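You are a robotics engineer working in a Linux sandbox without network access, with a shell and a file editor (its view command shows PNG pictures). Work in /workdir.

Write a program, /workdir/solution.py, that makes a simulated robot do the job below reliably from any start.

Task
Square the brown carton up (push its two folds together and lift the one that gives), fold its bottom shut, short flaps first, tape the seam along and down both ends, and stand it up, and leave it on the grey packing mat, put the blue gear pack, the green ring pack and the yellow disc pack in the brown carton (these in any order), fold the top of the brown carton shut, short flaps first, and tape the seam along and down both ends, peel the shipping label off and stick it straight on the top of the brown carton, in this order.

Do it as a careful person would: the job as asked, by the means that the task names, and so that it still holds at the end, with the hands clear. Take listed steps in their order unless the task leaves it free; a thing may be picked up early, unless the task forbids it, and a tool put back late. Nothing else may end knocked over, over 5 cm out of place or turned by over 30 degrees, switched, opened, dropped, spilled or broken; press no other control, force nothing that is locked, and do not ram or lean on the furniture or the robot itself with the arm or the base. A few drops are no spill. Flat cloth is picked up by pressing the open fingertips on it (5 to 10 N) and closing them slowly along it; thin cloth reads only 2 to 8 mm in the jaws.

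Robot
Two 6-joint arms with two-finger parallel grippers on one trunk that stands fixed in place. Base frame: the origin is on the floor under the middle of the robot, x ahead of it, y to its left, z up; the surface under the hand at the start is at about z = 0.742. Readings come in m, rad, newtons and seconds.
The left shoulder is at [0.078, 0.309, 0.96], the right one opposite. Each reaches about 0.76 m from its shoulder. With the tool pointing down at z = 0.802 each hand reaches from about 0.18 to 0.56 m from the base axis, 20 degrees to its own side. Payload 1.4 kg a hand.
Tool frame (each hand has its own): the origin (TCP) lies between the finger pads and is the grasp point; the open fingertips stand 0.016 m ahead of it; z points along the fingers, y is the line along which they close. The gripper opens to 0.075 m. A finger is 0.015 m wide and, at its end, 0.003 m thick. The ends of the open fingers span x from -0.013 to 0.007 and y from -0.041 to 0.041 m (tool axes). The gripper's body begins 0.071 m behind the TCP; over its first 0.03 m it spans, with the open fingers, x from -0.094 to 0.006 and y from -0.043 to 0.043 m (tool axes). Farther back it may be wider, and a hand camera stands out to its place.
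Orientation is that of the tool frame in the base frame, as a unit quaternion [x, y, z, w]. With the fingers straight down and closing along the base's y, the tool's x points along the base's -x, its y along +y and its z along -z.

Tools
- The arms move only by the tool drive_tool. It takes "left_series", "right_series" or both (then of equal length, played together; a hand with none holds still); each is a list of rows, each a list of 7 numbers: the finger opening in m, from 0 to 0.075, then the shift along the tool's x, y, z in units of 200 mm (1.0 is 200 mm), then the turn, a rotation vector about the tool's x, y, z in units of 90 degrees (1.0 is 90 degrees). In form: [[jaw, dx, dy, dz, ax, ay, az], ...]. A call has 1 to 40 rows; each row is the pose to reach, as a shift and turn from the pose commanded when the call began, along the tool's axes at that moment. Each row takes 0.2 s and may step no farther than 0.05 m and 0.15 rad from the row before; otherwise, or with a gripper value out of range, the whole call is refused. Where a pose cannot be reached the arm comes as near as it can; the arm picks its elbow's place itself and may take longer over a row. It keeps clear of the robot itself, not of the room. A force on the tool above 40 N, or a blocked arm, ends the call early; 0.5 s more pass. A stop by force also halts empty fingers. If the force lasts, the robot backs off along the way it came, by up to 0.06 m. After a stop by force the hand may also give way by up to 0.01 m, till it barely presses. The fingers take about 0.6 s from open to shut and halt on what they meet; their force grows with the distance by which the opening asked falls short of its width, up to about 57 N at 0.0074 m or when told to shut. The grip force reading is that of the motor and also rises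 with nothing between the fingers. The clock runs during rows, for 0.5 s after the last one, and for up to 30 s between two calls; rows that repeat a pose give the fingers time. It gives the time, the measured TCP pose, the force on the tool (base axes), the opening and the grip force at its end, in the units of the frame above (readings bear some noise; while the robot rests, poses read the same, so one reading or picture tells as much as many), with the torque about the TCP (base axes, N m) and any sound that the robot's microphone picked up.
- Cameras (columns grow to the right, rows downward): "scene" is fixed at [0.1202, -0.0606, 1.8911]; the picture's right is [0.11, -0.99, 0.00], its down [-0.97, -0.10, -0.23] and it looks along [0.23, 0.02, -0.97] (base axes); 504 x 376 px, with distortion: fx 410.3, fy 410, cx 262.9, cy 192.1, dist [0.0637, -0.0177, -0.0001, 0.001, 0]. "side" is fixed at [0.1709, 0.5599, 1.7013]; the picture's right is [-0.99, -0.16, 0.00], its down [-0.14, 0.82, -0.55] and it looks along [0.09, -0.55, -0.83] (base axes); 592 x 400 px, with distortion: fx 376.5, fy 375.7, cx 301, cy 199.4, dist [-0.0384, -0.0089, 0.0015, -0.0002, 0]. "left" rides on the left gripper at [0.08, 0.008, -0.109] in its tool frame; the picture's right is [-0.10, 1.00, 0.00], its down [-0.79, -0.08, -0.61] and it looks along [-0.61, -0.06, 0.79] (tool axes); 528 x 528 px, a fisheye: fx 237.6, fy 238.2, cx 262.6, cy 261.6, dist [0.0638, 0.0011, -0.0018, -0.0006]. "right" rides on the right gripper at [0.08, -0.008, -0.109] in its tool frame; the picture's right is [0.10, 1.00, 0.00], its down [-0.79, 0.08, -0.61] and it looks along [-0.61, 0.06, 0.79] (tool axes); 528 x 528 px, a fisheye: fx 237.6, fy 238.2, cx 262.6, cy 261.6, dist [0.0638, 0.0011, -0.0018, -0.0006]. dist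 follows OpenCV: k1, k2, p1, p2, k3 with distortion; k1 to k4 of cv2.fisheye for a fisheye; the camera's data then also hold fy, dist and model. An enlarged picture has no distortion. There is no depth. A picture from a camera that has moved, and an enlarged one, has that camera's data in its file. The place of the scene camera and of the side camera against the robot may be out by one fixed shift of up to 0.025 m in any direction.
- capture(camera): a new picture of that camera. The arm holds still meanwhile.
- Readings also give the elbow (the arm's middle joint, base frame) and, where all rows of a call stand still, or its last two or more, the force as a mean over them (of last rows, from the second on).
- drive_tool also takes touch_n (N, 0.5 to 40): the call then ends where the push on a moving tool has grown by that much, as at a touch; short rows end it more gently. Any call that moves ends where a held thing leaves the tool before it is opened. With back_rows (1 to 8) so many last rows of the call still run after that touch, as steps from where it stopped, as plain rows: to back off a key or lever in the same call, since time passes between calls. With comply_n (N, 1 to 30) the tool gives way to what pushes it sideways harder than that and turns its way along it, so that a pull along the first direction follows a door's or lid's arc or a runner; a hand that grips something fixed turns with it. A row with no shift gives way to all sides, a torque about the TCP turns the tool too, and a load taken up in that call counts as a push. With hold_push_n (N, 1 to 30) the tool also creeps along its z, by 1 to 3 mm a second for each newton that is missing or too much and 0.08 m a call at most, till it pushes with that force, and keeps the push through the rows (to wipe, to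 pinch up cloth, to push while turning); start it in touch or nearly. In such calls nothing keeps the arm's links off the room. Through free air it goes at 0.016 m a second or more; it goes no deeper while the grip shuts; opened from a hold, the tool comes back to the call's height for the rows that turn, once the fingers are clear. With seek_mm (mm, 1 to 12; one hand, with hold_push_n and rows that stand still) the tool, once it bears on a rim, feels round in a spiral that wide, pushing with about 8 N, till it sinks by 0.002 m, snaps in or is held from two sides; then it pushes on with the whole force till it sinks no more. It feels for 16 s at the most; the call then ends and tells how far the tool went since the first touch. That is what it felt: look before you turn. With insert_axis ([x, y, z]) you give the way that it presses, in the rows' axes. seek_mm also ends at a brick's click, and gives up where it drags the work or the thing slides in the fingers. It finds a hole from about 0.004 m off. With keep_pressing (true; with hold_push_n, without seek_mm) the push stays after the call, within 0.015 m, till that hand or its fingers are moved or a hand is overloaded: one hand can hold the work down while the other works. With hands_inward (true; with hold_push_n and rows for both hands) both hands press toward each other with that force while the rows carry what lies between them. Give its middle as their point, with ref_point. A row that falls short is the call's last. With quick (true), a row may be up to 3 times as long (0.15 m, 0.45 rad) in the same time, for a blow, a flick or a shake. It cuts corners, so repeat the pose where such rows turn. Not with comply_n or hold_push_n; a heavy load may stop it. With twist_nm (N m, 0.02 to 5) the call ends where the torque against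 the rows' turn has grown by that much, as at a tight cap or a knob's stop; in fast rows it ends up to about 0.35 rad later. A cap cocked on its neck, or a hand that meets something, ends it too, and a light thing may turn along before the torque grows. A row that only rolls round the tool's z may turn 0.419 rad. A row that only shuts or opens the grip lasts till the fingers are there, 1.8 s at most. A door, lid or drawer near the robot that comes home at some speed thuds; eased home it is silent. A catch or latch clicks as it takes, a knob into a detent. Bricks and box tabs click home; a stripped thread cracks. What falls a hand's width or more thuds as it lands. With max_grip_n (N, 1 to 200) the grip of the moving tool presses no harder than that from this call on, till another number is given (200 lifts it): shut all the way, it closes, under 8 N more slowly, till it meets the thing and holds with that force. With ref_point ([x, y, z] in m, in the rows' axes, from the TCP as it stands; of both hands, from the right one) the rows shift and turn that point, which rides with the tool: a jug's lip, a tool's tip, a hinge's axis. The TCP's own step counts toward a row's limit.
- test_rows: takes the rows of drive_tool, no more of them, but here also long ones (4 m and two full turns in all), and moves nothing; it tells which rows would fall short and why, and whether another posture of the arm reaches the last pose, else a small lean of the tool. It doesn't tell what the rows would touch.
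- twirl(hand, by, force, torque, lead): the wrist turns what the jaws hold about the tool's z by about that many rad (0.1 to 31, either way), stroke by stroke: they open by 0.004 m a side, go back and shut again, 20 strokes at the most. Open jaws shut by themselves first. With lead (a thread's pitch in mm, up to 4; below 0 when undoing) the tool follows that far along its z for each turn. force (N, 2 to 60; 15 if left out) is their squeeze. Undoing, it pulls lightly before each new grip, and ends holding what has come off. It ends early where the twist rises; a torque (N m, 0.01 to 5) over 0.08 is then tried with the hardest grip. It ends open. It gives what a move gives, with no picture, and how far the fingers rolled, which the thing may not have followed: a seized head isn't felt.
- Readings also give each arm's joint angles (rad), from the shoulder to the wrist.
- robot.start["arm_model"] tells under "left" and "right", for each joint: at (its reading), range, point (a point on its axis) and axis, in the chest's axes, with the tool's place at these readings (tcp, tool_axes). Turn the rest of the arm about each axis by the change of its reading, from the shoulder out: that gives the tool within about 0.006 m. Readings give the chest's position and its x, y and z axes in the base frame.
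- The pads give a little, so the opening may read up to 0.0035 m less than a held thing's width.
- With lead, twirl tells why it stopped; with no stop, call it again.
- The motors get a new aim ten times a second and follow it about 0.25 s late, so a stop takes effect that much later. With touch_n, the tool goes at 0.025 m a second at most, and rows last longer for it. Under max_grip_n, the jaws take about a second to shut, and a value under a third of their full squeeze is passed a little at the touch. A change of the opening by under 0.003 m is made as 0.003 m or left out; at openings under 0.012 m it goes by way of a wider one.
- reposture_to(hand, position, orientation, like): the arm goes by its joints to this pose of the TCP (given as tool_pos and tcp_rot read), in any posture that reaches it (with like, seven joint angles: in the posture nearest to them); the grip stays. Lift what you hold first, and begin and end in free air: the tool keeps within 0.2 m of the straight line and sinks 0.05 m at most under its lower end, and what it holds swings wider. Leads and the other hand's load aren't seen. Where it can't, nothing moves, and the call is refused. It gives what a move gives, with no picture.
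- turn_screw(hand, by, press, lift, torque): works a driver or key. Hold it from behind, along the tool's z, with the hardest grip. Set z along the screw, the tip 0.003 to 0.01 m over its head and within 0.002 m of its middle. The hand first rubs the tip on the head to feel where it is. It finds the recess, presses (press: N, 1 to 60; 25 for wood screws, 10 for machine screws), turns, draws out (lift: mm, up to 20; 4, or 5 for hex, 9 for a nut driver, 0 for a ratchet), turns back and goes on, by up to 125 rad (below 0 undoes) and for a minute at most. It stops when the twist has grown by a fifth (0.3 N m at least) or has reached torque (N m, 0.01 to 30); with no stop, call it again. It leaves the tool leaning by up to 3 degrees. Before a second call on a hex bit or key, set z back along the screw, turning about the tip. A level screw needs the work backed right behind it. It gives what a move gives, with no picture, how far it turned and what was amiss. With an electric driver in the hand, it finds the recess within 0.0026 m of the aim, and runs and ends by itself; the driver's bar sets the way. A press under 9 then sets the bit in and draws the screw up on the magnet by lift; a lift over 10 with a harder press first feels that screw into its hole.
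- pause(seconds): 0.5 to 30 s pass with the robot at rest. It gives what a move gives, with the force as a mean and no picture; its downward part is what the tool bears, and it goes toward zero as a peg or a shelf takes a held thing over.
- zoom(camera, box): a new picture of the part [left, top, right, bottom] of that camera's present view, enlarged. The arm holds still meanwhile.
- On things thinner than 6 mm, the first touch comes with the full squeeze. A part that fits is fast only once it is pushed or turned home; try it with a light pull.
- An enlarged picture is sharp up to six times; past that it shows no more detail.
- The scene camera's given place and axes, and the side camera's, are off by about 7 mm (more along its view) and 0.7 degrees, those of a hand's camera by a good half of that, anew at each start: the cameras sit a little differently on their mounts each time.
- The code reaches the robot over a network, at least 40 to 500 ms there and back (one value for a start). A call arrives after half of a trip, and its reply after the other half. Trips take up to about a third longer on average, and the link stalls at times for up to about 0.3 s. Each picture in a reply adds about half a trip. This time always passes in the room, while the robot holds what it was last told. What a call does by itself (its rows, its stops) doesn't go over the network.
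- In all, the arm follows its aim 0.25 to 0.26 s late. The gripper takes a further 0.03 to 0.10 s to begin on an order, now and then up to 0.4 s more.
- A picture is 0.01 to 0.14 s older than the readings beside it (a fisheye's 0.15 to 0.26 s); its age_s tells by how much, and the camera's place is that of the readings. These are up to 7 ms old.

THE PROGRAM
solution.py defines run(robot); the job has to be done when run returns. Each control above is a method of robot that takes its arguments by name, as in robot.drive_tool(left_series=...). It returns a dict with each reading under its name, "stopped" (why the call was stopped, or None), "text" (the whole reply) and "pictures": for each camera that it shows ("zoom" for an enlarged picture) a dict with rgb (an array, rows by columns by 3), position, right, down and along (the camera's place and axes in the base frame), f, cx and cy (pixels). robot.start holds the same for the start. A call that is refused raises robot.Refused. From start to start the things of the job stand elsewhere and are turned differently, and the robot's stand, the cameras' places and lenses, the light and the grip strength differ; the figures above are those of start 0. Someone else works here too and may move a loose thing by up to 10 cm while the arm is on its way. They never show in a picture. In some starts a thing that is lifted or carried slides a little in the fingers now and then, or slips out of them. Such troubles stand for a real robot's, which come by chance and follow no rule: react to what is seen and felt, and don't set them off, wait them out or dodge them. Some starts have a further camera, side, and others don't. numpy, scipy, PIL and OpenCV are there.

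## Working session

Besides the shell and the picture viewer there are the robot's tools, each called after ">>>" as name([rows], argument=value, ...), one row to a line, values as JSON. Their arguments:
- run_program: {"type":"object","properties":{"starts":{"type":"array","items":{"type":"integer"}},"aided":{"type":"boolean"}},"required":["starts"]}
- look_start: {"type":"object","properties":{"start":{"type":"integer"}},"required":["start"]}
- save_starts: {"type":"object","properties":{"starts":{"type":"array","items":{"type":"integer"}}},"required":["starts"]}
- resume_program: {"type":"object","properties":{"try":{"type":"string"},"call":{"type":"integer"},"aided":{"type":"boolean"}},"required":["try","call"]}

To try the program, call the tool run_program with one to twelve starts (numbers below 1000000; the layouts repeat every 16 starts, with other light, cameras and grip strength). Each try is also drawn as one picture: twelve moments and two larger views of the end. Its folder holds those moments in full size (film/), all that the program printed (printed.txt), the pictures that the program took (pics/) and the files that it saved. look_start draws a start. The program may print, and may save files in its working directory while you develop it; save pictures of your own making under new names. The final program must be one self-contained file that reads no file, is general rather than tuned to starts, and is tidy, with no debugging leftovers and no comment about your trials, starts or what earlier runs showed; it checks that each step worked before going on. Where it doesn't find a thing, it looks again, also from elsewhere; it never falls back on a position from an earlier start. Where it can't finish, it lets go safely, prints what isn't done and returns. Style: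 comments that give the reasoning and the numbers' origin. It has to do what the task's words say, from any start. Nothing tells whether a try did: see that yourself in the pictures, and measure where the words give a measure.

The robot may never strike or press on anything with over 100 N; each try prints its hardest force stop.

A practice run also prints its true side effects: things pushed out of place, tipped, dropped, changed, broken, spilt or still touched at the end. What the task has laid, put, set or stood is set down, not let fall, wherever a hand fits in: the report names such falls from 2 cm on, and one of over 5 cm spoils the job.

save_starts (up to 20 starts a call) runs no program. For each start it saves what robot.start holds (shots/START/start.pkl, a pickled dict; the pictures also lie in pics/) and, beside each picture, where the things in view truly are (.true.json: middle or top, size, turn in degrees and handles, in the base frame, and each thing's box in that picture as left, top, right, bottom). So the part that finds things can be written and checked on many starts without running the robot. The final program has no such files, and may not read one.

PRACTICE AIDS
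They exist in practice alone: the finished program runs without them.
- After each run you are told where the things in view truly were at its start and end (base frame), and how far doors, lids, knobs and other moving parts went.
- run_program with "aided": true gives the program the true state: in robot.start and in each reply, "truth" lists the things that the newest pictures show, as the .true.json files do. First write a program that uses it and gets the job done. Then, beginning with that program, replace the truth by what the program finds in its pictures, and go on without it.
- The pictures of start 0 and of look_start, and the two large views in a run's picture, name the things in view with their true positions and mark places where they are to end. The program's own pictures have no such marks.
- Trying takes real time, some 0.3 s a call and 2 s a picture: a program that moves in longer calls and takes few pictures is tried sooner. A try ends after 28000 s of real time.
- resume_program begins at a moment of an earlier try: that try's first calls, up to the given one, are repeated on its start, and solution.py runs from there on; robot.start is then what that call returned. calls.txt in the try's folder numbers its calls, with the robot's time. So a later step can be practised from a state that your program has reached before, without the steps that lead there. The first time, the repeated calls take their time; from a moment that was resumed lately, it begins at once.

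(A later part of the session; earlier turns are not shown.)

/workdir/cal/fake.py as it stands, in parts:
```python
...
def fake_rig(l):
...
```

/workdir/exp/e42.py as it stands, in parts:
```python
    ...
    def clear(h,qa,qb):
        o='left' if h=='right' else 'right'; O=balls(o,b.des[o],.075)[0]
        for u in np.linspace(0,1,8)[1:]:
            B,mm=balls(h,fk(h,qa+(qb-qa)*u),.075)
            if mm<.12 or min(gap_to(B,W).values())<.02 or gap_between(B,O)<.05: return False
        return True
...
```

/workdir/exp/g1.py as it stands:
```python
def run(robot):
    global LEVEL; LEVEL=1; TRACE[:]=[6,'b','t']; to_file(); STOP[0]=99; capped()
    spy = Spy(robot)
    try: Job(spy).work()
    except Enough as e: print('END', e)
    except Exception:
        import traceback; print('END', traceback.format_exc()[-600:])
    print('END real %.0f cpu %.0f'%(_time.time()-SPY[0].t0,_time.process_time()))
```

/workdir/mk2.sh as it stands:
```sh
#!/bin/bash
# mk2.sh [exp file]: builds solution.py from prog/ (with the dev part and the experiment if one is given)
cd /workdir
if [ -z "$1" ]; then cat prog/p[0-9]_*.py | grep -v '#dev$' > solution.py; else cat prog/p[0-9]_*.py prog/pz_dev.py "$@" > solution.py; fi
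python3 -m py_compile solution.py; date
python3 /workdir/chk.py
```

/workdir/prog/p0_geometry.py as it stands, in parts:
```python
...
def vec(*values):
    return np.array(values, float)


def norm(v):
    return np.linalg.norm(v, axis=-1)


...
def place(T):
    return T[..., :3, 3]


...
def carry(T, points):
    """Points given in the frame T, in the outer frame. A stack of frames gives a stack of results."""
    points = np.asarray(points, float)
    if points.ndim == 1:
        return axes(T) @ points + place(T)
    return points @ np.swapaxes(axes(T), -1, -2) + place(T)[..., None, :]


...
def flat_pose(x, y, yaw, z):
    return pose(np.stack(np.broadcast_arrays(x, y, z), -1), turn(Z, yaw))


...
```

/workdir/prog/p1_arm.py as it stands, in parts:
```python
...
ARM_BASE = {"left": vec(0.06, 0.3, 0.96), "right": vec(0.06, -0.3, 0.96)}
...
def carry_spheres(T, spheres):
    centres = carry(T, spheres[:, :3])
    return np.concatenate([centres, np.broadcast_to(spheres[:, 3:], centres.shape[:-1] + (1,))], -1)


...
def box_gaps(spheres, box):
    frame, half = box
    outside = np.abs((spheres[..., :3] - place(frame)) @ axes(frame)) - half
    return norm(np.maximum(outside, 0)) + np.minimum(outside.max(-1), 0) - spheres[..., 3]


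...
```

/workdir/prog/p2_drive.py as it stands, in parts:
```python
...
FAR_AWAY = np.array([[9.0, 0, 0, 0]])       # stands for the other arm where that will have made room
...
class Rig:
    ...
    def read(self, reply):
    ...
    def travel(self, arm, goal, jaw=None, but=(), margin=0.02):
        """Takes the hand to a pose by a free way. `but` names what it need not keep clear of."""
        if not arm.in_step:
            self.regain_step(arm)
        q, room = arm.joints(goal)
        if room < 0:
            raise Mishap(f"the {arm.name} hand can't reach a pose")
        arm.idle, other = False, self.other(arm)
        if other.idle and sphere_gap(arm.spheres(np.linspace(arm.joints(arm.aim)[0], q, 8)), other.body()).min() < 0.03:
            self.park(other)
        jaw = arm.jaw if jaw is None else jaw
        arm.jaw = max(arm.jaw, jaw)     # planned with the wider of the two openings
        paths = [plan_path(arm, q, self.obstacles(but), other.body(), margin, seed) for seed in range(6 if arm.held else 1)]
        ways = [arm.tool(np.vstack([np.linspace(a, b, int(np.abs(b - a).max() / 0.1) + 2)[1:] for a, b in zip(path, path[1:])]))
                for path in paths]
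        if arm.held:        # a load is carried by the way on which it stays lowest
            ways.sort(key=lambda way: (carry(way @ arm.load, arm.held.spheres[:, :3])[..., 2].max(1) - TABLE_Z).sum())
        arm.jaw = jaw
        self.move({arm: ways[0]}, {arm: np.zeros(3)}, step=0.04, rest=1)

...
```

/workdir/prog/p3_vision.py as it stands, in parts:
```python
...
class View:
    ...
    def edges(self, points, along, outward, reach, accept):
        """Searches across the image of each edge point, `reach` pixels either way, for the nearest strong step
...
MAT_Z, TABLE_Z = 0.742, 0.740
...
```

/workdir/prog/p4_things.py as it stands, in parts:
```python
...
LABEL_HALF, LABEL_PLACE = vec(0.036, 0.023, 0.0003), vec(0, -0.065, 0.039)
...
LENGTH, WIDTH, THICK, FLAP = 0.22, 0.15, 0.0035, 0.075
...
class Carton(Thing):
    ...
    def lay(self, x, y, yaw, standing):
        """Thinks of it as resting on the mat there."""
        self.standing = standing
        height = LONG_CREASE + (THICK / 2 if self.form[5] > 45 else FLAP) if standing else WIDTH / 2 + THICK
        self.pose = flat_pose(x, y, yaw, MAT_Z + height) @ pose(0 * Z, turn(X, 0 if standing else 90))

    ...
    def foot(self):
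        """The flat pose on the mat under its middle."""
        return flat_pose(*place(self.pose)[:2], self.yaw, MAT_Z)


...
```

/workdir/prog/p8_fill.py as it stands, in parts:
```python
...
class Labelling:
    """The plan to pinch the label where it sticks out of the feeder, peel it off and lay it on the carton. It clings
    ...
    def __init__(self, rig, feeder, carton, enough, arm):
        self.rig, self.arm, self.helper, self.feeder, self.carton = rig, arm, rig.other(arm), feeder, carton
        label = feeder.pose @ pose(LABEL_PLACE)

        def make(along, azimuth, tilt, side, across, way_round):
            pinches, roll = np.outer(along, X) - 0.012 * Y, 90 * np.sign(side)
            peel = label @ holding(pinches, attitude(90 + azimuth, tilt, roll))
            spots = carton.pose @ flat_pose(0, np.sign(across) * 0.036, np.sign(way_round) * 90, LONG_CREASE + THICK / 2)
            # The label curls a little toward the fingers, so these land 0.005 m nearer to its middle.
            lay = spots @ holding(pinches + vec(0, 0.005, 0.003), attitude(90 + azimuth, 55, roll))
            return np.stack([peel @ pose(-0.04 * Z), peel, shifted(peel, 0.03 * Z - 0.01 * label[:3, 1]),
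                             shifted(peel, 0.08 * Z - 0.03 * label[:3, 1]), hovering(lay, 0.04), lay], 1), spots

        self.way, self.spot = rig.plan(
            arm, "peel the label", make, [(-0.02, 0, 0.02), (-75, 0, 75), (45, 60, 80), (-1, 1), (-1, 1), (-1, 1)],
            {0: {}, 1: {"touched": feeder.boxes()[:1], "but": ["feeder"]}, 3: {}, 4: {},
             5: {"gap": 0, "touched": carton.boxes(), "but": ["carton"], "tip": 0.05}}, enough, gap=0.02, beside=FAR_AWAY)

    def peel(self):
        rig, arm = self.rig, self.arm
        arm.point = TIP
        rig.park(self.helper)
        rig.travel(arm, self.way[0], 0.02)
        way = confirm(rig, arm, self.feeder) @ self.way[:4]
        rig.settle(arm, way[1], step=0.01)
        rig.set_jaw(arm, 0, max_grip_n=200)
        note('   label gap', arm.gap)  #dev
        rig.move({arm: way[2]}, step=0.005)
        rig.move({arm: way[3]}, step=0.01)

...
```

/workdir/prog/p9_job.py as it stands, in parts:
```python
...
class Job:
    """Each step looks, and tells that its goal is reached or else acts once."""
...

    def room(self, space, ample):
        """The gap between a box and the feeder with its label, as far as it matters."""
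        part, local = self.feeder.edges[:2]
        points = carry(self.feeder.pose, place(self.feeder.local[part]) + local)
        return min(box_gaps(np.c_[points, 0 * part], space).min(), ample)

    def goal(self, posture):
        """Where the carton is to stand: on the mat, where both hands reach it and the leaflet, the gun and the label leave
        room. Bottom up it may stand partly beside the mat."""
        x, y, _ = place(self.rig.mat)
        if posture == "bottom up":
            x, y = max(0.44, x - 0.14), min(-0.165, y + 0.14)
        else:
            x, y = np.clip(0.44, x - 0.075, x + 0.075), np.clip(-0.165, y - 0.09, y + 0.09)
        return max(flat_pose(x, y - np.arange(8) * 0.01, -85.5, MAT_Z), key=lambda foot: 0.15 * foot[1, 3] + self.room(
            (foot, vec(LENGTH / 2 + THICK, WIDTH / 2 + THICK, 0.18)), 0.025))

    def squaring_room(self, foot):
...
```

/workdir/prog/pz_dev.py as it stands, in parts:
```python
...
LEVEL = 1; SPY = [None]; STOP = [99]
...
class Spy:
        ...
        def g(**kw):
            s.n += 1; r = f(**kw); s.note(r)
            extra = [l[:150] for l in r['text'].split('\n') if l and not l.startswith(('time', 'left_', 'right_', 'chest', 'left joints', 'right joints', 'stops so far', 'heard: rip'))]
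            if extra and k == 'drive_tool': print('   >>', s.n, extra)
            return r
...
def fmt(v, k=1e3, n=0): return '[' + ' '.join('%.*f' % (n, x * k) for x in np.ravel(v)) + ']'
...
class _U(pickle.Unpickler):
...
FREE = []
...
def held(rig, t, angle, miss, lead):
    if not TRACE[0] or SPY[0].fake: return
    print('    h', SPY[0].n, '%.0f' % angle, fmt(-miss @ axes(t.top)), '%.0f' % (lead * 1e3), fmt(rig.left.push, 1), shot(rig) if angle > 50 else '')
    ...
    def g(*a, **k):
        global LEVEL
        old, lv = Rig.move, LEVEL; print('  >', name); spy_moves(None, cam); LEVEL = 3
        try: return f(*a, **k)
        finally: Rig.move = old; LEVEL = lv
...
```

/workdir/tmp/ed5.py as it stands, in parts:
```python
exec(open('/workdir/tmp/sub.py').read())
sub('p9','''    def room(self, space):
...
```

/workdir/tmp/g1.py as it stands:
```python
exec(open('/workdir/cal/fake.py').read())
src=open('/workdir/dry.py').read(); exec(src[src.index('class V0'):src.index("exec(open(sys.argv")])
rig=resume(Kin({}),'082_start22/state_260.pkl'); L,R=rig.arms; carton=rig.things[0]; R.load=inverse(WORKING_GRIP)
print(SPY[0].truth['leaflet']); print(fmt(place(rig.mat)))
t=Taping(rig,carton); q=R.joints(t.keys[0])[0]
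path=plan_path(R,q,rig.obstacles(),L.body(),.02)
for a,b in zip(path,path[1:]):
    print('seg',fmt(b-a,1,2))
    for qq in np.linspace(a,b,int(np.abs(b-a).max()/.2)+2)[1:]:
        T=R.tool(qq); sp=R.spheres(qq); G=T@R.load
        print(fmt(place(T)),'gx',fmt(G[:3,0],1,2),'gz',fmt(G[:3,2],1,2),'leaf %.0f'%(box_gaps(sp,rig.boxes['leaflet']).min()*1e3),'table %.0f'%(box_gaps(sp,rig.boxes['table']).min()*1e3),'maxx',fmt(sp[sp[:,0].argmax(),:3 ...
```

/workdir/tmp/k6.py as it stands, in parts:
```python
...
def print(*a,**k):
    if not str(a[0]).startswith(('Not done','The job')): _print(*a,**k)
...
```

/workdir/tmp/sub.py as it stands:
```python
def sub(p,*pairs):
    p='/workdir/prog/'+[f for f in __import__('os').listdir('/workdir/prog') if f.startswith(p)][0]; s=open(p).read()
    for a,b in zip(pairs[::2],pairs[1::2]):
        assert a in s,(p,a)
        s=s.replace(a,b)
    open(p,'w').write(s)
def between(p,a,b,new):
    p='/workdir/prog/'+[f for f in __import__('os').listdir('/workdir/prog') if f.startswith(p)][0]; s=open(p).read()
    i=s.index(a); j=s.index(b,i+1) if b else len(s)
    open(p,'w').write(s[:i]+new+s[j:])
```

```bash
cd /workdir && sed -n '/^def find_anywhere/,$p' prog/p4_things.py
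```

```text
def find_anywhere(thing, views, mat, good=0.55):
    """Finds a thing that rests on the table, wherever and however it is turned. Its colour tells about where
    it is; the likeliest turns are then fitted one by one, till the share `good` of its outline fits."""
    rng, fits, form = np.random.default_rng(0), [(0, thing.pose, thing.form)], thing.form
    # The carton's ends look much alike, so once it is known it isn't thought to have swapped them.
    yaw, span = (thing.yaw, math.pi) if isinstance(thing, Carton) and thing.pose is not None else (0, 2 * math.pi)
    for point in thing.spots(views, mat):
        near = nearest_views(views, point, 4)
        if not near or fits[-1][0] > good:
            continue
        thing.pose, thing.form = pose(point) @ thing.rest, form
        if isinstance(thing, Carton):
            thing.lay(*point[:2], yaw, thing.standing)
        size, start = np.ptp(thing.corners(), axis=0).max(), thing.pose
        guesses = np.tile(np.r_[np.zeros(6), form], (8, 120, 1))
        guesses[..., 5] = (np.arange(-4, 4)[:, None] + rng.random((8, 120))) * span / 8
        guesses[..., :3] = rng.normal(0, 0.008 + 0.1 * size, (8, 120, 3)) * (1, 1, 0) - spin(
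            Z, guesses[..., 5]) @ (place(thing.local[0]) * (1, 1, 0))
        scores = thing.likeness(near, size * vec(0.3, 0.3, 0), rng)(np.vstack(guesses)).reshape(8, -1)
        for sector in np.argsort(-scores.max(1)):
            thing.pose, thing.form = nudged(start, guesses[sector, scores[sector].argmax(), :6]), form
            thing.fit(near, np.r_[on_table(0.015, 12), np.full(len(form), 0.5)], (300, 120, 120))
            # What can't be reached is of no use, and most likely one of the leaflet's pictures.
            reached = not thing.mass or min(norm((place(thing.pose) - base)[:2]) for base in ARM_BASE.values()) < 0.76
            fits.append((thing.share * reached, thing.pose, thing.form))
            if fits[-1][0] > good:
                break
    thing.share, thing.pose, thing.form = max(fits, key=lambda fit: fit[0])
    return thing.share


def face_flat_right(carton, views):
    """A flat carton's outline is the same after a half turn, but the dark slots between its upper flaps lie off
    its middle, toward the left fold."""
    darkness = []
    for way in (1, -1):
        lines = np.array([[(way * (WIDTH - LENGTH) / 2 + x, side * y, 0.011) for x in np.arange(-6, 7) * 0.002]
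                          for side in (-1, 1) for y in np.arange(0.06, 0.12, 0.01)])
        points = carry(carton.foot, lines)
        dips = [(np.median(log, -1) - log.min(-1))[view.sees(points).all(-1)]
                for view in views for log in [view.sample(view.log[..., 1], view.project(points))]]
        darkness.append(np.concatenate(dips + [[0]]).mean())
    note('   slots', fmt(darkness, 1, 2), level=2)  #dev
    if darkness[1] > darkness[0]:
        carton.lay(*place(carton.pose)[:2], carton.yaw + 180, False)
        carton.fit(views, np.r_[on_table(0.004, 2), np.full(9, 0.5)])


def look_from(rig, arm, points, distance=(0.22, 0.42), elevation=(35, 80), avoid=(), facing=0 * Z):
    """Takes the hand by a short way to where its camera shows the points and much of the mat's outline, and
    takes a picture. It keeps away from the places of the views `avoid`, and toward the side `facing`."""
    for farther in (0, 0.08, 0.2):
        tools, share = viewpoints(rig, arm, points, np.add(distance, farther), np.subtract(elevation, (50 * farther, 0)))
        if len(tools) > 3:
            break
    else:
        raise Mishap(f"the {arm.name} camera finds no place to look from")
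    way = norm((arm.joints(tools)[0] - arm.joints(arm.aim)[0]) * (1, 1, 1, 0.6, 0.6, 0.4))
    merit = 4 * share + in_sight(arm, tools, carry(rig.mat, MAT_POINTS[::6])) - 0.5 * way
    eyes = carry(tools, camera_place(arm.name))
    merit += 5 * unit(eyes - points.mean(0)) @ facing
    for view in avoid:
        merit -= np.exp(-(norm(eyes - place(view.frame)) / 0.15) ** 2)
    rig.travel(arm, tools[merit.argmax()])
    arm.idle = True
    return take_view(rig, arm)


def see(rig, thing, arms, shift=0.008, yaw=4, form=(), scan=(), others=(), lost=False):
    """Looks at a thing with the cameras of these arms and corrects its pose, which may be off by about so much
    (m, degrees), and its form. The flaps named in `scan` may have any angle, and `others` are further states in
    which it may be. If none of them fits there, they are sought farther off, and at last, or at once if it is `lost`,
    all over the table."""
    size, guesses, seen = np.ptp(thing.corners(), axis=0).max(), [thing, *others], []
    for attempt in range(3):
        for arm in arms:
            seen.append(look_from(rig, arm, guesses[0].corners(), (0.12 + 0.35 * size, 0.22 + 0.7 * size), avoid=seen))
        views, fits = seen[-len(arms):], []
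        for effort in range(2 * lost, 3):
            for trial in map(copy.copy, guesses):
                if effort == 2:
                    find_anywhere(trial, views, rig.mat, 0.7 if lost else 0.55)
                sd = np.r_[on_table(shift + 0.035 * (effort == 1), yaw + 10 * (effort == 1)), form]
                trial.fit(views, sd, (1000, 400, 400, 400) * (effort == 1), (10, 7, 5, 3, 2))
                if scan:
                    trial.scan(views, scan, 4)
                    for flap in [flap for flap in FORM[1:] if effort and flap not in scan]:
                        trial.scan(views, [flap], 15)
                    trial.fit(views, np.r_[on_table(0.003, 2), np.full(9, 2)], reaches=(3, 2))
                far = not lost and norm(place(trial.pose) - place(thing.pose)) > 0.3    # likely something else
                fits.append((trial.merit(views) - 0.25 * far, trial))
            merit, best = max(fits, key=lambda fit: fit[0])
            note('   fits', fmt([f for f, _ in fits], 1, 2), level=2 - (effort > 0))  #dev
            if merit > max(0.66 - 0.04 * effort - 0.06 * attempt, 0.61 * lost):
                report(rig, best, views, (thing.pose, thing.form))  #dev
                vars(thing).update(vars(best))
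                return views
        for arm in rig.arms:
            around = carry(rig.mat, MAT_POINTS[::4] - 0.25 * MIRROR[arm.name] * Y)
            seen.append(look_from(rig, arm, around, (0.3, 0.55), avoid=seen))
        guesses = sorted(map(copy.copy, guesses), key=lambda guess: -find_anywhere(guess, seen, rig.mat))
    raise Mishap(f"the {thing.name} is not to be seen")


def confirm(rig, arm, thing):
    """A last look from where the hand waits, since someone may have moved the thing meanwhile. Gives the small
    correction by which the hand's way has to be moved."""
    view, before = take_view(rig, arm), (thing.pose, thing.form)
    thing.fit([view], np.r_[on_table(0.004, 2), np.full(len(thing.form), 1)], reaches=(12, 8, 5, 3))
    report(rig, thing, [view], before)  #dev
    if thing.share < 0.25 or norm(place(thing.pose) - place(before[0])) > 0.012:
        thing.pose, thing.form = before
        raise Mishap(f"the {thing.name} is no longer where it was")
    return thing.pose @ inverse(before[0])


# ---------------------------------------------------------------------------------------------------------
# Picking up and setting down
# ---------------------------------------------------------------------------------------------------------
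def hovering(T, height=0.06):
    return shifted(T, height * Z)


def poised(T):
    """Where the hand waits before a grip: above it and, if the hand leans, a little back, which takes less reach."""
    return hovering(T, 0.035) @ pose(-0.03 * Z)


def pick_up(rig, arm, thing, grip, opening, widths, squeeze=200, snug=np.eye(4)):
    """Takes a thing at the tool pose `grip`, where it has one of the `widths` or one between them, and lifts it a
    little. `snug` is the turn that the shutting jaws give it, in its own frame."""
    arm.point = TIP
    rig.travel(arm, poised(grip), opening)
    grip = confirm(rig, arm, thing) @ grip
    rig.settle(arm, blend(grip, poised(grip), 0.55), 0.002)
    rig.settle(arm, grip, 0.002, step=0.012)
    rig.set_jaw(arm, 0, max_grip_n=squeeze)
    if not np.min(widths) - 0.006 < arm.gap < np.max(widths) + 0.006:
        rig.set_jaw(arm, opening)
        rig.move({arm: poised(grip)})
        raise Mishap(f"the {thing.name} wasn't caught")
    rig.things.remove(thing)
    arm.held, arm.load, arm.source = thing, inverse(arm.pose) @ thing.pose @ snug, (thing.pose, opening)
    rig.move({arm: blend(grip, poised(grip), 0.7)}, step=0.012, rest=1)
    see_held(rig, arm)


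def see_held(rig, arm):
    """Corrects how the load sits in the hand: it sinks round the fingers' pads and may slide between them."""
    thing, view = arm.held, take_view(rig, arm)
    view.frame, thing.pose = view.mount, arm.load
    before = arm.load, thing.form  #dev
    thing.fit([view], np.r_[0.004, 0.002, 0.002, np.radians([0.5, 4, 1])], reaches=(24, 16, 10, 6, 4, 3), pivot=0 * Z)
    report(rig, thing, [view], before)  #dev
    if thing.share > 0.2:
        arm.load = thing.pose
    thing.pose = arm.pose @ arm.load


def set_down(rig, arm, goal, opening, above=0, tips=False):
    """Lowers the load from just over its goal till it rests there (or is so much above), and draws the hand up. If
    it then `tips` over, the fingers are drawn out from under it first, and its pose is no longer known."""
    thing, arm.point = arm.held, place(arm.load)
    T = hovering(goal, above) @ inverse(arm.load)
    rig.settle(arm, hovering(T, 0.012), 0.002, step=0.012)
    rig.move({arm: shifted(arm.aim, -0.013 * Z)}, step=0.004)
    arm.held = None
    rig.things.append(thing)
    # Were the aim left lower than the load lets the hand go, the fingers would hit the table on opening.
    rig.move({arm: hovering(arm.aim, max(-arm.lag()[2] - 0.003, 0))}, least=2, rest=1)
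    thing.pose = flat_pose(*place(arm.pose @ arm.load)[:2], heading((arm.pose @ arm.load)[:3, 0]), place(goal)[2])
    rig.set_jaw(arm, opening)
    if tips:
        rig.move({arm: arm.aim @ pose(-0.04 * Z)}, step=0.01)
        thing.share = 0
    rig.move({arm: poised(arm.aim)}, step=0.015)
    arm.idle = True


def put_back(rig, arm):
    rig.travel(arm, hovering(arm.source[0]) @ inverse(arm.load))
    see_held(rig, arm)
    set_down(rig, arm, *arm.source)
```

```bash
cd /workdir && cp -r prog prog_bak_109 && cat > tmp/ed1.py <<'EOF'
exec(open('/workdir/tmp/sub.py').read())
sub('p8', '[(-0.02, 0, 0.02), (-75, 0, 75), (45, 60, 80)', '[(-0.02, 0, 0.02), (-30, 0, 30), (45, 60, 80)',
    'enough, gap=0.02, beside=FAR_AWAY)', 'enough, gap=0.025, beside=FAR_AWAY)',
    'rig.travel(arm, self.way[0], 0.02)', 'rig.travel(arm, self.way[0], 0.025)')
sub('p9', '''    def room(self, space, ample):
        """The gap between a box and the feeder with its label, as far as it matters."""
        part, local = self.feeder.edges[:2]
        points = carry(self.feeder.pose, place(self.feeder.local[part]) + local)
        return min(box_gaps(np.c_[points, 0 * part], space).min(), ample)
''', '''    def room(self, space, ample, hand=False):
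        """The gap between a box and the feeder with its label (and the `hand` that peels it), as far as it matters."""
        part, local = self.feeder.edges[:2]
        spheres = np.c_[place(self.feeder.local[part]) + local, 0 * part]
        if hand:
            spheres = np.vstack([spheres, np.c_[LABEL_PLACE - np.outer(np.arange(6) * 0.03, Y), np.full(6, 0.03)]])
        return min(box_gaps(carry_spheres(self.feeder.pose, spheres), space).min(), ample)
''', '''        return max(flat_pose(x, y - np.arange(8) * 0.01, -85.5, MAT_Z), key=lambda foot: 0.15 * foot[1, 3] + self.room(
            (foot, vec(LENGTH / 2 + THICK, WIDTH / 2 + THICK, 0.18)), 0.025))
''', '''        return max(flat_pose(x, y - np.arange(9) * 0.01, -85.5, MAT_Z), key=lambda foot: 0.15 * foot[1, 3] + self.room(
            (foot, vec(LENGTH / 2 + THICK, WIDTH / 2 + THICK, 0.18)), 0.025, posture == "upright"))
''')
sub('p2', '''        if arm.held:        # a load is carried by the way on which it stays lowest
            ways.sort(key=lambda way: (carry(way @ arm.load, arm.held.spheres[:, :3])[..., 2].max(1) - TABLE_Z).sum())
''', '''
        def risk(way):
            """A load may slip out, so it is carried low, and near enough to be taken up again."""
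            load = carry(way @ arm.load, arm.held.spheres[:, :3])
            beyond = np.maximum(norm((load.mean(1) - ARM_BASE[arm.name])[:, :2]) - 0.45, 0)
            return (load[..., 2].max(1) - TABLE_Z + 3 * beyond).sum()

        ways.sort(key=risk if arm.held else len)
''')
EOF
python3 tmp/ed1.py && cat > tmp/s18.py <<'EOF'
exec(open('/workdir/cal/fake.py').read()); LEVEL=0
for l in (map(int,sys.argv[1:]) if sys.argv[1:] else range(16)):
    rig=fake_rig(l); job=Job(rig.robot); job.rig=rig; job.carton,job.gun,job.feeder=rig.things[:3]; rig.things=rig.things[:3]; c=job.carton; c.form[:]=90; g=job.goal('upright'); o=[]
    c.lay(g[0,3],g[1,3],-85.5,True); FREE.clear()
    for arm in rig.arms: Labelling(rig,job.feeder,c,-99,arm)
    print(l,fmt(place(job.goal('bottom up'))[:2]),fmt(place(g)[:2]),fmt(place(rig.mat)[:2]),fmt([f for f,_ in FREE],1,2),flush=True)
EOF
./mk2.sh exp/g1.py && time python3 tmp/s18.py
```

```text
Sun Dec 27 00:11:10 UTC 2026
0 [440 -165] [440 -165] [385 -250] [0.90 0.90]
1 [440 -175] [440 -210] [435 -300] [0.90 0.90]
2 [440 -175] [440 -210] [385 -300] [0.90 0.90]
3 [440 -165] [440 -165] [485 -200] [0.90 0.90]
4 [445 -165] [510 -165] [585 -250] [0.82 0.90]
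5 [440 -210] [460 -260] [535 -350] [0.62 0.90]
6 [440 -165] [440 -165] [385 -250] [0.90 0.90]
7 [445 -165] [510 -210] [585 -300] [0.79 0.89]
8 [440 -165] [440 -165] [385 -200] [0.90 0.90]
9 [440 -165] [440 -165] [435 -250] [0.90 0.90]
10 [440 -165] [440 -165] [485 -150] [0.90 0.89]
11 [440 -165] [440 -165] [435 -250] [0.90 0.90]
12 [440 -165] [440 -175] [485 -250] [0.90 0.85]
13 [440 -165] [440 -165] [485 -200] [0.90 0.90]
14 [440 -215] [440 -270] [385 -300] [0.30 0.90]
15 [440 -165] [440 -245] [385 -250] [-0.05 0.90]
real	0m9.208s
user	0m9.151s
sys	0m0.032s
```

```bash
cd /workdir && cat prog/p7_tape.py
```

```text
# ---------------------------------------------------------------------------------------------------------
# The tape gun. It is drawn from right to left, with the right hand pointing forward and its camera on the side
# of the roll. The wrist can't take the gun that way as it lies at first, so it is turned on the table before.
# ---------------------------------------------------------------------------------------------------------
HANDLE_WIDTH, HANDLE_DIAGONAL, HANDLE_OPENING, ROLLER_RADIUS = 0.022, 0.038, 0.06, 0.012
EDGE_SLOPES = -21.6, -7     # of the handle, when its end and the roll or the roller bear the gun
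WORKING_GRIP = holding(vec(-0.045, HANDLE[1], -0.018), attitude(0, 10, 180))        # in the gun's frame


def can_take_gun(rig, gun):
    grip = gun.pose @ WORKING_GRIP
    free = rig.freedom(rig.right, np.array([grip, poised(grip)]), HANDLE_OPENING, but=["gun"], beside=FAR_AWAY)
    return free.min() > 0.4 and not rolled(gun)


def height_for(gun, R):
    """The heights at which the gun, with these axes, just touches the table."""
    return TABLE_Z - (R @ carry(inverse(gun.pose), gun.corners()).T)[..., 2, :].min(-1)


def rolled(gun):
    """By how much the gun lies turned about its handle: 0, or 90 or 180 either way."""
    return 90 * round(math.atan2(*gun.pose[2, 1:3]) / (math.pi / 2))


def see_gun(rig, gun):
    """After a fall it may lie right, on its back, or on either edge."""
    if gun.share > 0 and not rolled(gun):
        return see(rig, gun, [rig.right], 0.015, 8)
    states = [gun, *(copy.copy(gun) for _ in range(3))]
    for state, R in zip(states, turn(Y, (0, 0, *EDGE_SLOPES)) @ turn(X, (0, 180, -90, 90))):
        state.rest = pose(Z * (height_for(state, R) - gun.rest_z), R)
        state.pose = flat_pose(*place(state.pose)[:2], heading(state.pose[:3, 0]), gun.rest_z) @ state.rest
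    gun.share = 0
    see(rig, gun, [rig.right], 0.01, 6, others=states[1:], lost=True)


def carry_gun(rig, gun, options, tips=False):
    """Takes the gun by its handle from above, and sets it down elsewhere. Each of the options has a function that
    makes goals, tells the good ones and names a further tool pose that has to be free, and ranges of values for it.
    If reach is short, the hand leans across the handle, which then turns to lie flat in the jaws."""
    arm, level = rig.right, pose(HANDLE * Y, turn(X, -rolled(gun)))

    def plan(option):
        most_lean, (make_goals, ranges) = option

        def make(along, depth, tilt, lean, way_round, *values):
            grips = level @ holding(np.c_[along, 0 * along, depth], attitude(0, tilt, 180 * (way_round > 0)))
            snug = pose(HANDLE, turn(X, lean)) @ pose(-HANDLE)
            goals, good, further = make_goals(grips, *values)
            way = np.stack([gun.pose @ snug @ grips, goals @ grips, further], 1)
            return only(good, np.concatenate([way, poised(way)], 1)), goals, snug

        grip = [(-0.11, -0.06, -0.045), (-0.019, -0.018, -0.004), (-60, 20, 60), (-most_lean, 0, most_lean), (-1, -0.2, 1)]
        return rig.plan(arm, "move the gun", make, grip + ranges,
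                        {0: {"touched": gun.boxes()[:8:2]}, **dict.fromkeys(range(1, 6), {})},
                        gap=HANDLE_OPENING, but=["gun"], beside=FAR_AWAY, tip=0)

    way, goal, snug = first_of(plan, list(itertools.product((0, 40), options)))
    pick_up(rig, arm, gun, way[0], HANDLE_OPENING, (HANDLE_WIDTH, HANDLE_DIAGONAL), snug=snug)
    arm.source = goal, HANDLE_OPENING, 0, tips
    rig.travel(arm, hovering(goal, 0.04) @ inverse(arm.load))
    set_down(rig, arm, *arm.source)


def room_for_gun(rig, gun, goals, margin):
    """Whether it lies clear of the rest there, with its roll well on the table."""
    free = [box_gaps(carry_spheres(goals, gun.spheres), box).min(1) for box in rig.obstacles(["gun", "table"])]
    return (np.min(free, 0) > margin) & (carry(goals, ROLL)[:, 0] > rig.mat[0, 3] - 0.15)


def right_gun(rig, gun):
    """Rolls it about its handle, from its back onto an edge, or from an edge toward its right side. The hand can't lie
    flat on the table, so the gun tips the rest of that way by itself, as it does from 65 degrees down."""
    on_edge = rolled(gun) % 180

    def make_goals(grips, x, y, yaw, side, roll, raised):
        side = np.sign(rolled(gun)) if on_edge else np.where(side > 0, 1, -1)
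        slopes = 0 if on_edge else np.where(side < 0, *EDGE_SLOPES)
        R = turn(Z, yaw) @ turn(Y, slopes + raised) @ turn(X, side * roll)
        goals = pose(np.c_[x, y, height_for(gun, R)], R)
        return goals, room_for_gun(rig, gun, goals, 0.05), goals @ grips @ pose(-0.04 * Z)

    ranges = [(0.32, 0.52), (-0.68, -0.45), (-180, 180), (-1, 1), (25, 30, 52) if on_edge else (80, 90, 102), (-3, 0, 25)]
    carry_gun(rig, gun, [(make_goals, ranges)], tips=True)


def move_gun(rig, gun, home, to_home):
    """Carries the gun home, or to a stand near its home at which the working grip can be taken. One that has
    fallen far off or askew goes there bit by bit."""
    if rolled(gun):
        return right_gun(rig, gun)
    start = heading(gun.pose[:3, 0])

    def option(near, share):
        final = near == share == 1

        def make_goals(grips, x, y, yaw):
            ends = place(gun.pose)[:2] * (1 - near) + near * place(home)[:2] + np.c_[x, y]
            goals = flat_pose(*ends.T, start + share * wrap(heading(home[:3, 0]) + yaw - start), gun.rest_z)
            off_mat = carry(goals, ROLL)[:, 1] < rig.mat[1, 3] - MAT_HALF[1] - 0.06
            good = room_for_gun(rig, gun, goals, 0.03) & (off_mat | (not final)) | (final and to_home)
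            return goals, good, goals @ (WORKING_GRIP if final and not to_home else grips)

        if final and to_home:
            return make_goals, [(-0.012, 0, 0.012), (-0.012, 0, 0.012), (-8, 0, 8)]
        return make_goals, [(-0.17, np.clip(0.37 - home[0, 3], -0.13, -0.02), 0.02), (-0.04, 0.02, 0.06), (15, 40, 80)]

    carry_gun(rig, gun, [option(*shares) for shares in ((1, 1), (1, 0.6), (1, 0.3), (0.5, 0.5), (0.5, 0.1))])


class Taping:
    """The plan to lay one strip: up the right wall, along the seam and down the left wall. Places are those of the
    roller's axis, along the carton and up from its top. The gun's pitch is 0 with its handle level and ahead of
    the roller; the normals are the angles of the taped surface, from 0 at the right wall to 180 at the left one."""
    TAIL = 0.056

    def __init__(self, rig, carton, light):
        self.rig, self.carton, self.arm, self.light = rig, carton, rig.right, light
        self.top = carton.pose @ pose(Z * (LONG_CREASE + THICK / 2))
        self.lead = np.zeros(3)     # by how much the aim leads the roller
        self.holding = False        # whether the left hand holds the flaps shut
        wall, on = LENGTH / 2 + THICK + ROLLER_RADIUS, ROLLER_RADIUS
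        # Stretches of rows: along, up, the shares of the three pitches (first wall, top, last wall), normal, push.
        # The tape takes from 4 N on. The soft arm would shoot off a corner with that, so these are passed lightly.
        self.stretches = {
            "near": [(wall + 0.02, -self.TAIL, 1, 0, 0, 0, 0)],
            "wall": [(wall, up, 1, 0, 0, 0, 5.5) for up in (-self.TAIL, -0.04, -0.022, -0.009)],
            "corner": [(wall, -0.007, 1, 0, 0, 0, 0.5), (wall - 0.003, on, 0.9, 0.1, 0, 45, 0),
                       (0.102, on + 0.002, 0.8, 0.2, 0, 90, 0)],
            "first": [(a, on, 1 - u, u, 0, 90, 7.5) for a, u in ((0.1, 0.2), (0.085, 0.4), (0.065, 0.65), (0.045, 0.85))],
            "seam": [(a, on, 0, 1, 0, 90, 7) for a in np.linspace(0.02, -0.08, 5)] + [(-0.1, on, 0, 1, 0, 90, 5.5)],
            "off": [(-0.106, on, 0, 1, 0, 90, 0.5), (-wall - 0.016, on, 0, 0.8, 0.2, 90, 0),
                    (-wall - 0.016, 0, 0, 0.3, 0.7, 135, 0), (-wall - 0.012, -0.011, 0, 0, 1, 180, 0)],
            "far": [(-wall, up, 0, 0, 1, 180, 5) for up in np.linspace(-0.011, -self.TAIL, 4)],
            "lift": [(-wall, -self.TAIL, 0, 0, 1, 180, 0), (-wall - 0.006, -self.TAIL - 0.006, 0, 0, 1, 180, 0)],
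            # The roll keeps the blade from reaching the tape here. Drawn out by 0.095 m, the tape parts at the tail.
            "part": [(-wall - out, up - self.TAIL, 0, u, 1 - u, 180, 0) for out, up, u in (
                (0.04, 0, 0.2), (0.07, 0.015, 0.6), (0.09, 0.035, 1), (0.1, 0.06, 1), (0.1, 0.09, 1))]}
        # The flatter the gun stands at the last wall, the better; steeper, it leaves the left arm more room.
        options = list(itertools.product((0.3, 0.05), (-4, 2, 6, 10, 14), [True])) + [(0.05, -4, False)] * (not light)
        self.keys, self.pitches, self.hold, self.far_hold = first_of(self.plan, options)

    def tools(self, rows, pitches):
        rows = np.array(rows, float)
        R = turn(Y, pitches @ rows[:, 2:5].T) @ turn(X, 90)
        return self.top @ holding(np.c_[rows[:, 0], 0 * rows[:, 0], rows[:, 1]], R, ROLLER) @ inverse(self.arm.load)

    def plan(self, option):
        """The gun's way, and the left hand's two holds beside it."""
        (enough, far, held), rig, shut = option, self.rig, self.carton.posed(front=90, back=90).boxes()
        rows = [self.stretches[name][-1] for name in ("near", "corner", "first", "seam", "off", "far", "part")]
        front, back = self.carton.angle("front"), self.carton.angle("back")
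        over_edges = axes(self.top) @ (0, FLAP / 2 * (sind(front) - sind(back)), FLAP * cosd(min(front, back, 45)) + 0.02)

        def make_draw(*pitches):
            return self.tools(rows, np.transpose(pitches)), np.transpose(pitches)

        def make_hold(along, azimuth, tilt):
            # The open fingers press a long flap each, near the left end.
            R = attitude(azimuth, tilt)
            way = self.top @ holding(np.outer(along, X), R, leading(R, -Z) * (1, 0, 1))
            return np.stack([shifted(way, over_edges), way], 1), leading(R, -Z) * (1, 0, 1)

        def make_far_hold(along, across, azimuth, tilt, roll):
            # The hand reaches over the right one and presses on the top, so that the carton stands the roller.
            R = attitude(azimuth, tilt, roll)
            way = self.top @ holding(np.c_[along, across, 0 * along], R, leading(R, -Z))
            return np.stack([hovering(way, 0.03), way], 1), leading(R, -Z)

        keys, pitches = rig.plan(self.arm, "draw the tape", make_draw, [(88, 100, 108), (50, 62, 75), far + vec(-4, 0, 3)],
                                 dict.fromkeys(range(7), {}), enough, but=["carton"], beside=FAR_AWAY, touched=shut)
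        beside = self.arm.spheres(self.arm.joints(keys)[0])
        # The robot keeps the links apart by their commands, and that of the pressing left arm lies lower.
        beside[4:, HAND_SPHERES:ARM_SPHERES, 2] += 0.02 if self.light else 0.012
        far_hold = held and rig.plan(
            rig.left, "hold the carton", make_far_hold, [(-0.1, -0.04), (-0.066, 0.066), (-40, 50), (30, 75), (-70, 70)],
            {0: {}, 1: {}}, enough, gap=0, but=["carton"], beside=np.vstack(beside[4:6]), touched=shut[:4])
        hold = rig.plan(rig.left, "hold the flaps", make_hold, [(-0.09, -0.06, -0.04), (-20, 0, 35), (20, 35, 56)],
                        {0: {"gap": OPEN}, 1: {"gap": 0.022, "beside": np.vstack(beside[:3])}}, enough,
                        but=["carton"], beside=beside[0], touched=shut)
        return keys, pitches, hold, far_hold

    def reach(self, row, tolerance=None, harder=0):
        """Draws the roller to a row, if need be again till it is within the tolerance. The arm is so soft that its
        push on the surface can be set outright, while along that the lag has to be worked off. Tells how far the
        surface has given way."""
        rig, arm, T = self.rig, self.arm, self.tools([row], self.pitches)[0]
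        arm.point = carry(arm.load, ROLLER)
        normal = axes(self.top) @ turn(Y, -row[5]) @ X
        along = np.eye(3) - np.outer(normal, normal) * (row[6] > 0)
        ways, pushes = {}, {arm: -(row[6] + harder) * normal}
        if self.holding:        # the left hand takes up most of the push on the wall
            ways[rig.left] = rig.left.aim
            pushes[rig.left] = rig.left.bearable(np.clip(-0.75 * pushes[arm] @ self.top[:3, 0], 2, 4.5) * self.top[:3, 0] - 14 * Z)
        for _ in range(4 if tolerance else 1):
            rig.move({**ways, arm: shifted(T, along @ self.lead)}, pushes, step=0.008, least=2, rest=1)
            miss = carry(T, arm.point) - arm.where()
            self.lead = np.clip(along @ (self.lead + 0.6 * miss), -0.03, 0.03)
            taped(rig, self, '%.1f' % (row[6] + harder), T)  #dev
            if row[5] == 90 and row[6] > 0 and miss @ normal > 0.018:
                raise Mishap("the roller has missed the carton")
            if norm(along @ miss) < (tolerance or 0):
                break
        if norm(along @ miss) > 0.045 and not rig.hears("snap"):
            raise Mishap("the gun is caught")
        return miss @ normal

    def roll(self, name, tolerance=0.012):
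        """Goes through a stretch. Tape that takes is heard coming off the roll; if it isn't, the roller goes over
        the stretch again, harder. Tells whether it took."""
        rows = self.stretches[name]
        for harder in (0, 2):
            self.rig.heard = []
            for row in rows:
                given = self.reach(row, tolerance * (row is rows[-1] or row is rows[0] and harder > 0), harder)
            if name == "wall" and given > 0.006:        # the carton has slid
                self.top = self.top @ pose(-X * (given - 0.003))
            if rows[-1][6] < 4 or self.rig.hears("rip"):
                return True
            note('   no rip', name)  #dev
        return False

    def hold_shut(self):
        """The open left fingers land outside the edges of the long flaps and close in as these go down, since near
        their edges they take less force. The soft arm would slide off one of them, so its lag across the seam is
        worked off on the way. It leans toward the roller, which spares its wrist."""
        rig, arm, (way, self.rig.left.point) = self.rig, self.rig.left, self.hold
        front, back = self.carton.angle("front"), self.carton.angle("back")
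        rest, across, lead = min((front + back) / 2, 90), self.top[:3, 1], 0
        rig.travel(arm, way[0], OPEN)
        check_carton(rig, arm, self.carton)
        for jaw, angle in ((OPEN, rest - 6), (OPEN, 55), (0.056, 66), (0.04, 78), (0.028, 90)):
            height = (WIDTH - jaw) / 2 / math.tan(math.radians(max(angle, rest - 6)))
            T = shifted(way[1], height * Z + across * FLAP / 2 * (sind(front) - sind(back)) * min((90 - angle) / 50, 1))
            # A flap's force grows from where it rests to where it has been folded before; both take up to 13 N.
            arm.jaw, force = jaw, 13 * (np.clip((angle / rest - 1) / 0.85, 0, 1) if angle < 90 else 1)
            for _ in range(4):
                rig.move({arm: shifted(T, lead * across)}, {arm: arm.bearable(force * (0.17 * self.top[:3, 0] - Z))},
                         step=0.008, least=2, rest=1)
                miss = carry(T, arm.point) - arm.where()
                lead, force = lead + 0.7 * miss @ across, force + 1.5 * (miss[2] < -0.004)
                held(rig, self, angle, miss, lead)  #dev
                if abs(miss @ across) < 0.003 and miss[2] > -0.004 or abs(miss @ across) > 0.018:
                    break
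            if abs(miss @ across) > 0.009:
                raise Mishap("the fingers slide off the flaps")
        self.carton.form = self.carton.posed(front=49, back=49).form    # as they would spring back
        if miss[2] < -0.006:
            raise Mishap("the flaps don't go down")
        self.holding = True

    def begin(self):
        rig, carton, (left, right), (hold, _) = self.rig, self.carton, self.rig.arms, self.hold
        rig.travel(right, self.keys[0])
        self.hold_shut()
        watch(rig, left, level=1)  #dev
        see_held(rig, right)
        self.roll("near", 0.004)
        if not self.roll("wall"):
            raise Mishap("the tape doesn't take")
        self.roll("corner", 0.004)
        self.roll("first")
        rig.move({left: [hold[1], hovering(hold[1], 0.015), hovering(hold[1], 0.02) @ pose(-0.03 * Z)]},
                 {left: np.zeros((3, 3))}, least=2)
        carton.form, self.holding = carton.posed(front=90, back=90).form, False
        rig.park(left)

    def finish(self):
        rig, left = self.rig, self.rig.left
        self.roll("seam", 0.007)
        self.roll("off", 0.005)
        see_held(rig, self.arm)
        if self.far_hold:
            hold, left.point = self.far_hold
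            rig.travel(left, hold[0], 0)
            rig.move({left: hold[1]}, step=0.01)
            rig.move({left: hold[1]}, {left: left.bearable(-(11 if self.light else 5) * Z)}, least=3, rest=1)
        self.roll("far", 0.008)

    def part(self):
        rig, left = self.rig, self.rig.left
        self.roll("lift")
        if self.far_hold:
            rig.move({left: self.far_hold[0][::-1]}, {left: np.zeros((2, 3))}, least=2)
            rig.park(left)
        for row in self.stretches["part"]:
            self.reach(row)
            if rig.hears("snap"):
                break


def tape_lies(rig, carton):
    """Whether the strip shows all along the seam and on both end walls. It is 0.048 m wide, and more orange than the
    card beside it."""
    top, across = carton.pose @ pose(Z * (LONG_CREASE + THICK / 2)), np.arange(-0.064, 0.065, 0.004)
    for arm in rig.arms:
        outward = MIRROR[arm.name] * X
        track = np.vstack([np.outer((0.1, 0.07, 0.04, 0.01), outward),
                           outward * (LENGTH / 2 + THICK) - np.outer((0.012, 0.022, 0.032), Z)])
        points = carry(top, track[:, None] + np.outer(across, Y))
        view = look_from(rig, arm, np.vstack(points), (0.2, 0.3), (30, 55), facing=axes(top) @ outward)
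        tints = view.tint(view.sample(view.log, view.project(points))).sum(-1)
        contrast = np.median(tints[:, np.abs(across) < 0.014], 1) - np.median(tints[:, np.abs(across) > 0.038], 1)
        strip_seen(rig, carton, view, contrast, unit(place(view.frame) - points[5, 16]) @ axes(top))  #dev
        if contrast[:4].min() < 0.2 or np.median(contrast[4:]) < 0.045:
            return False
    return True
```

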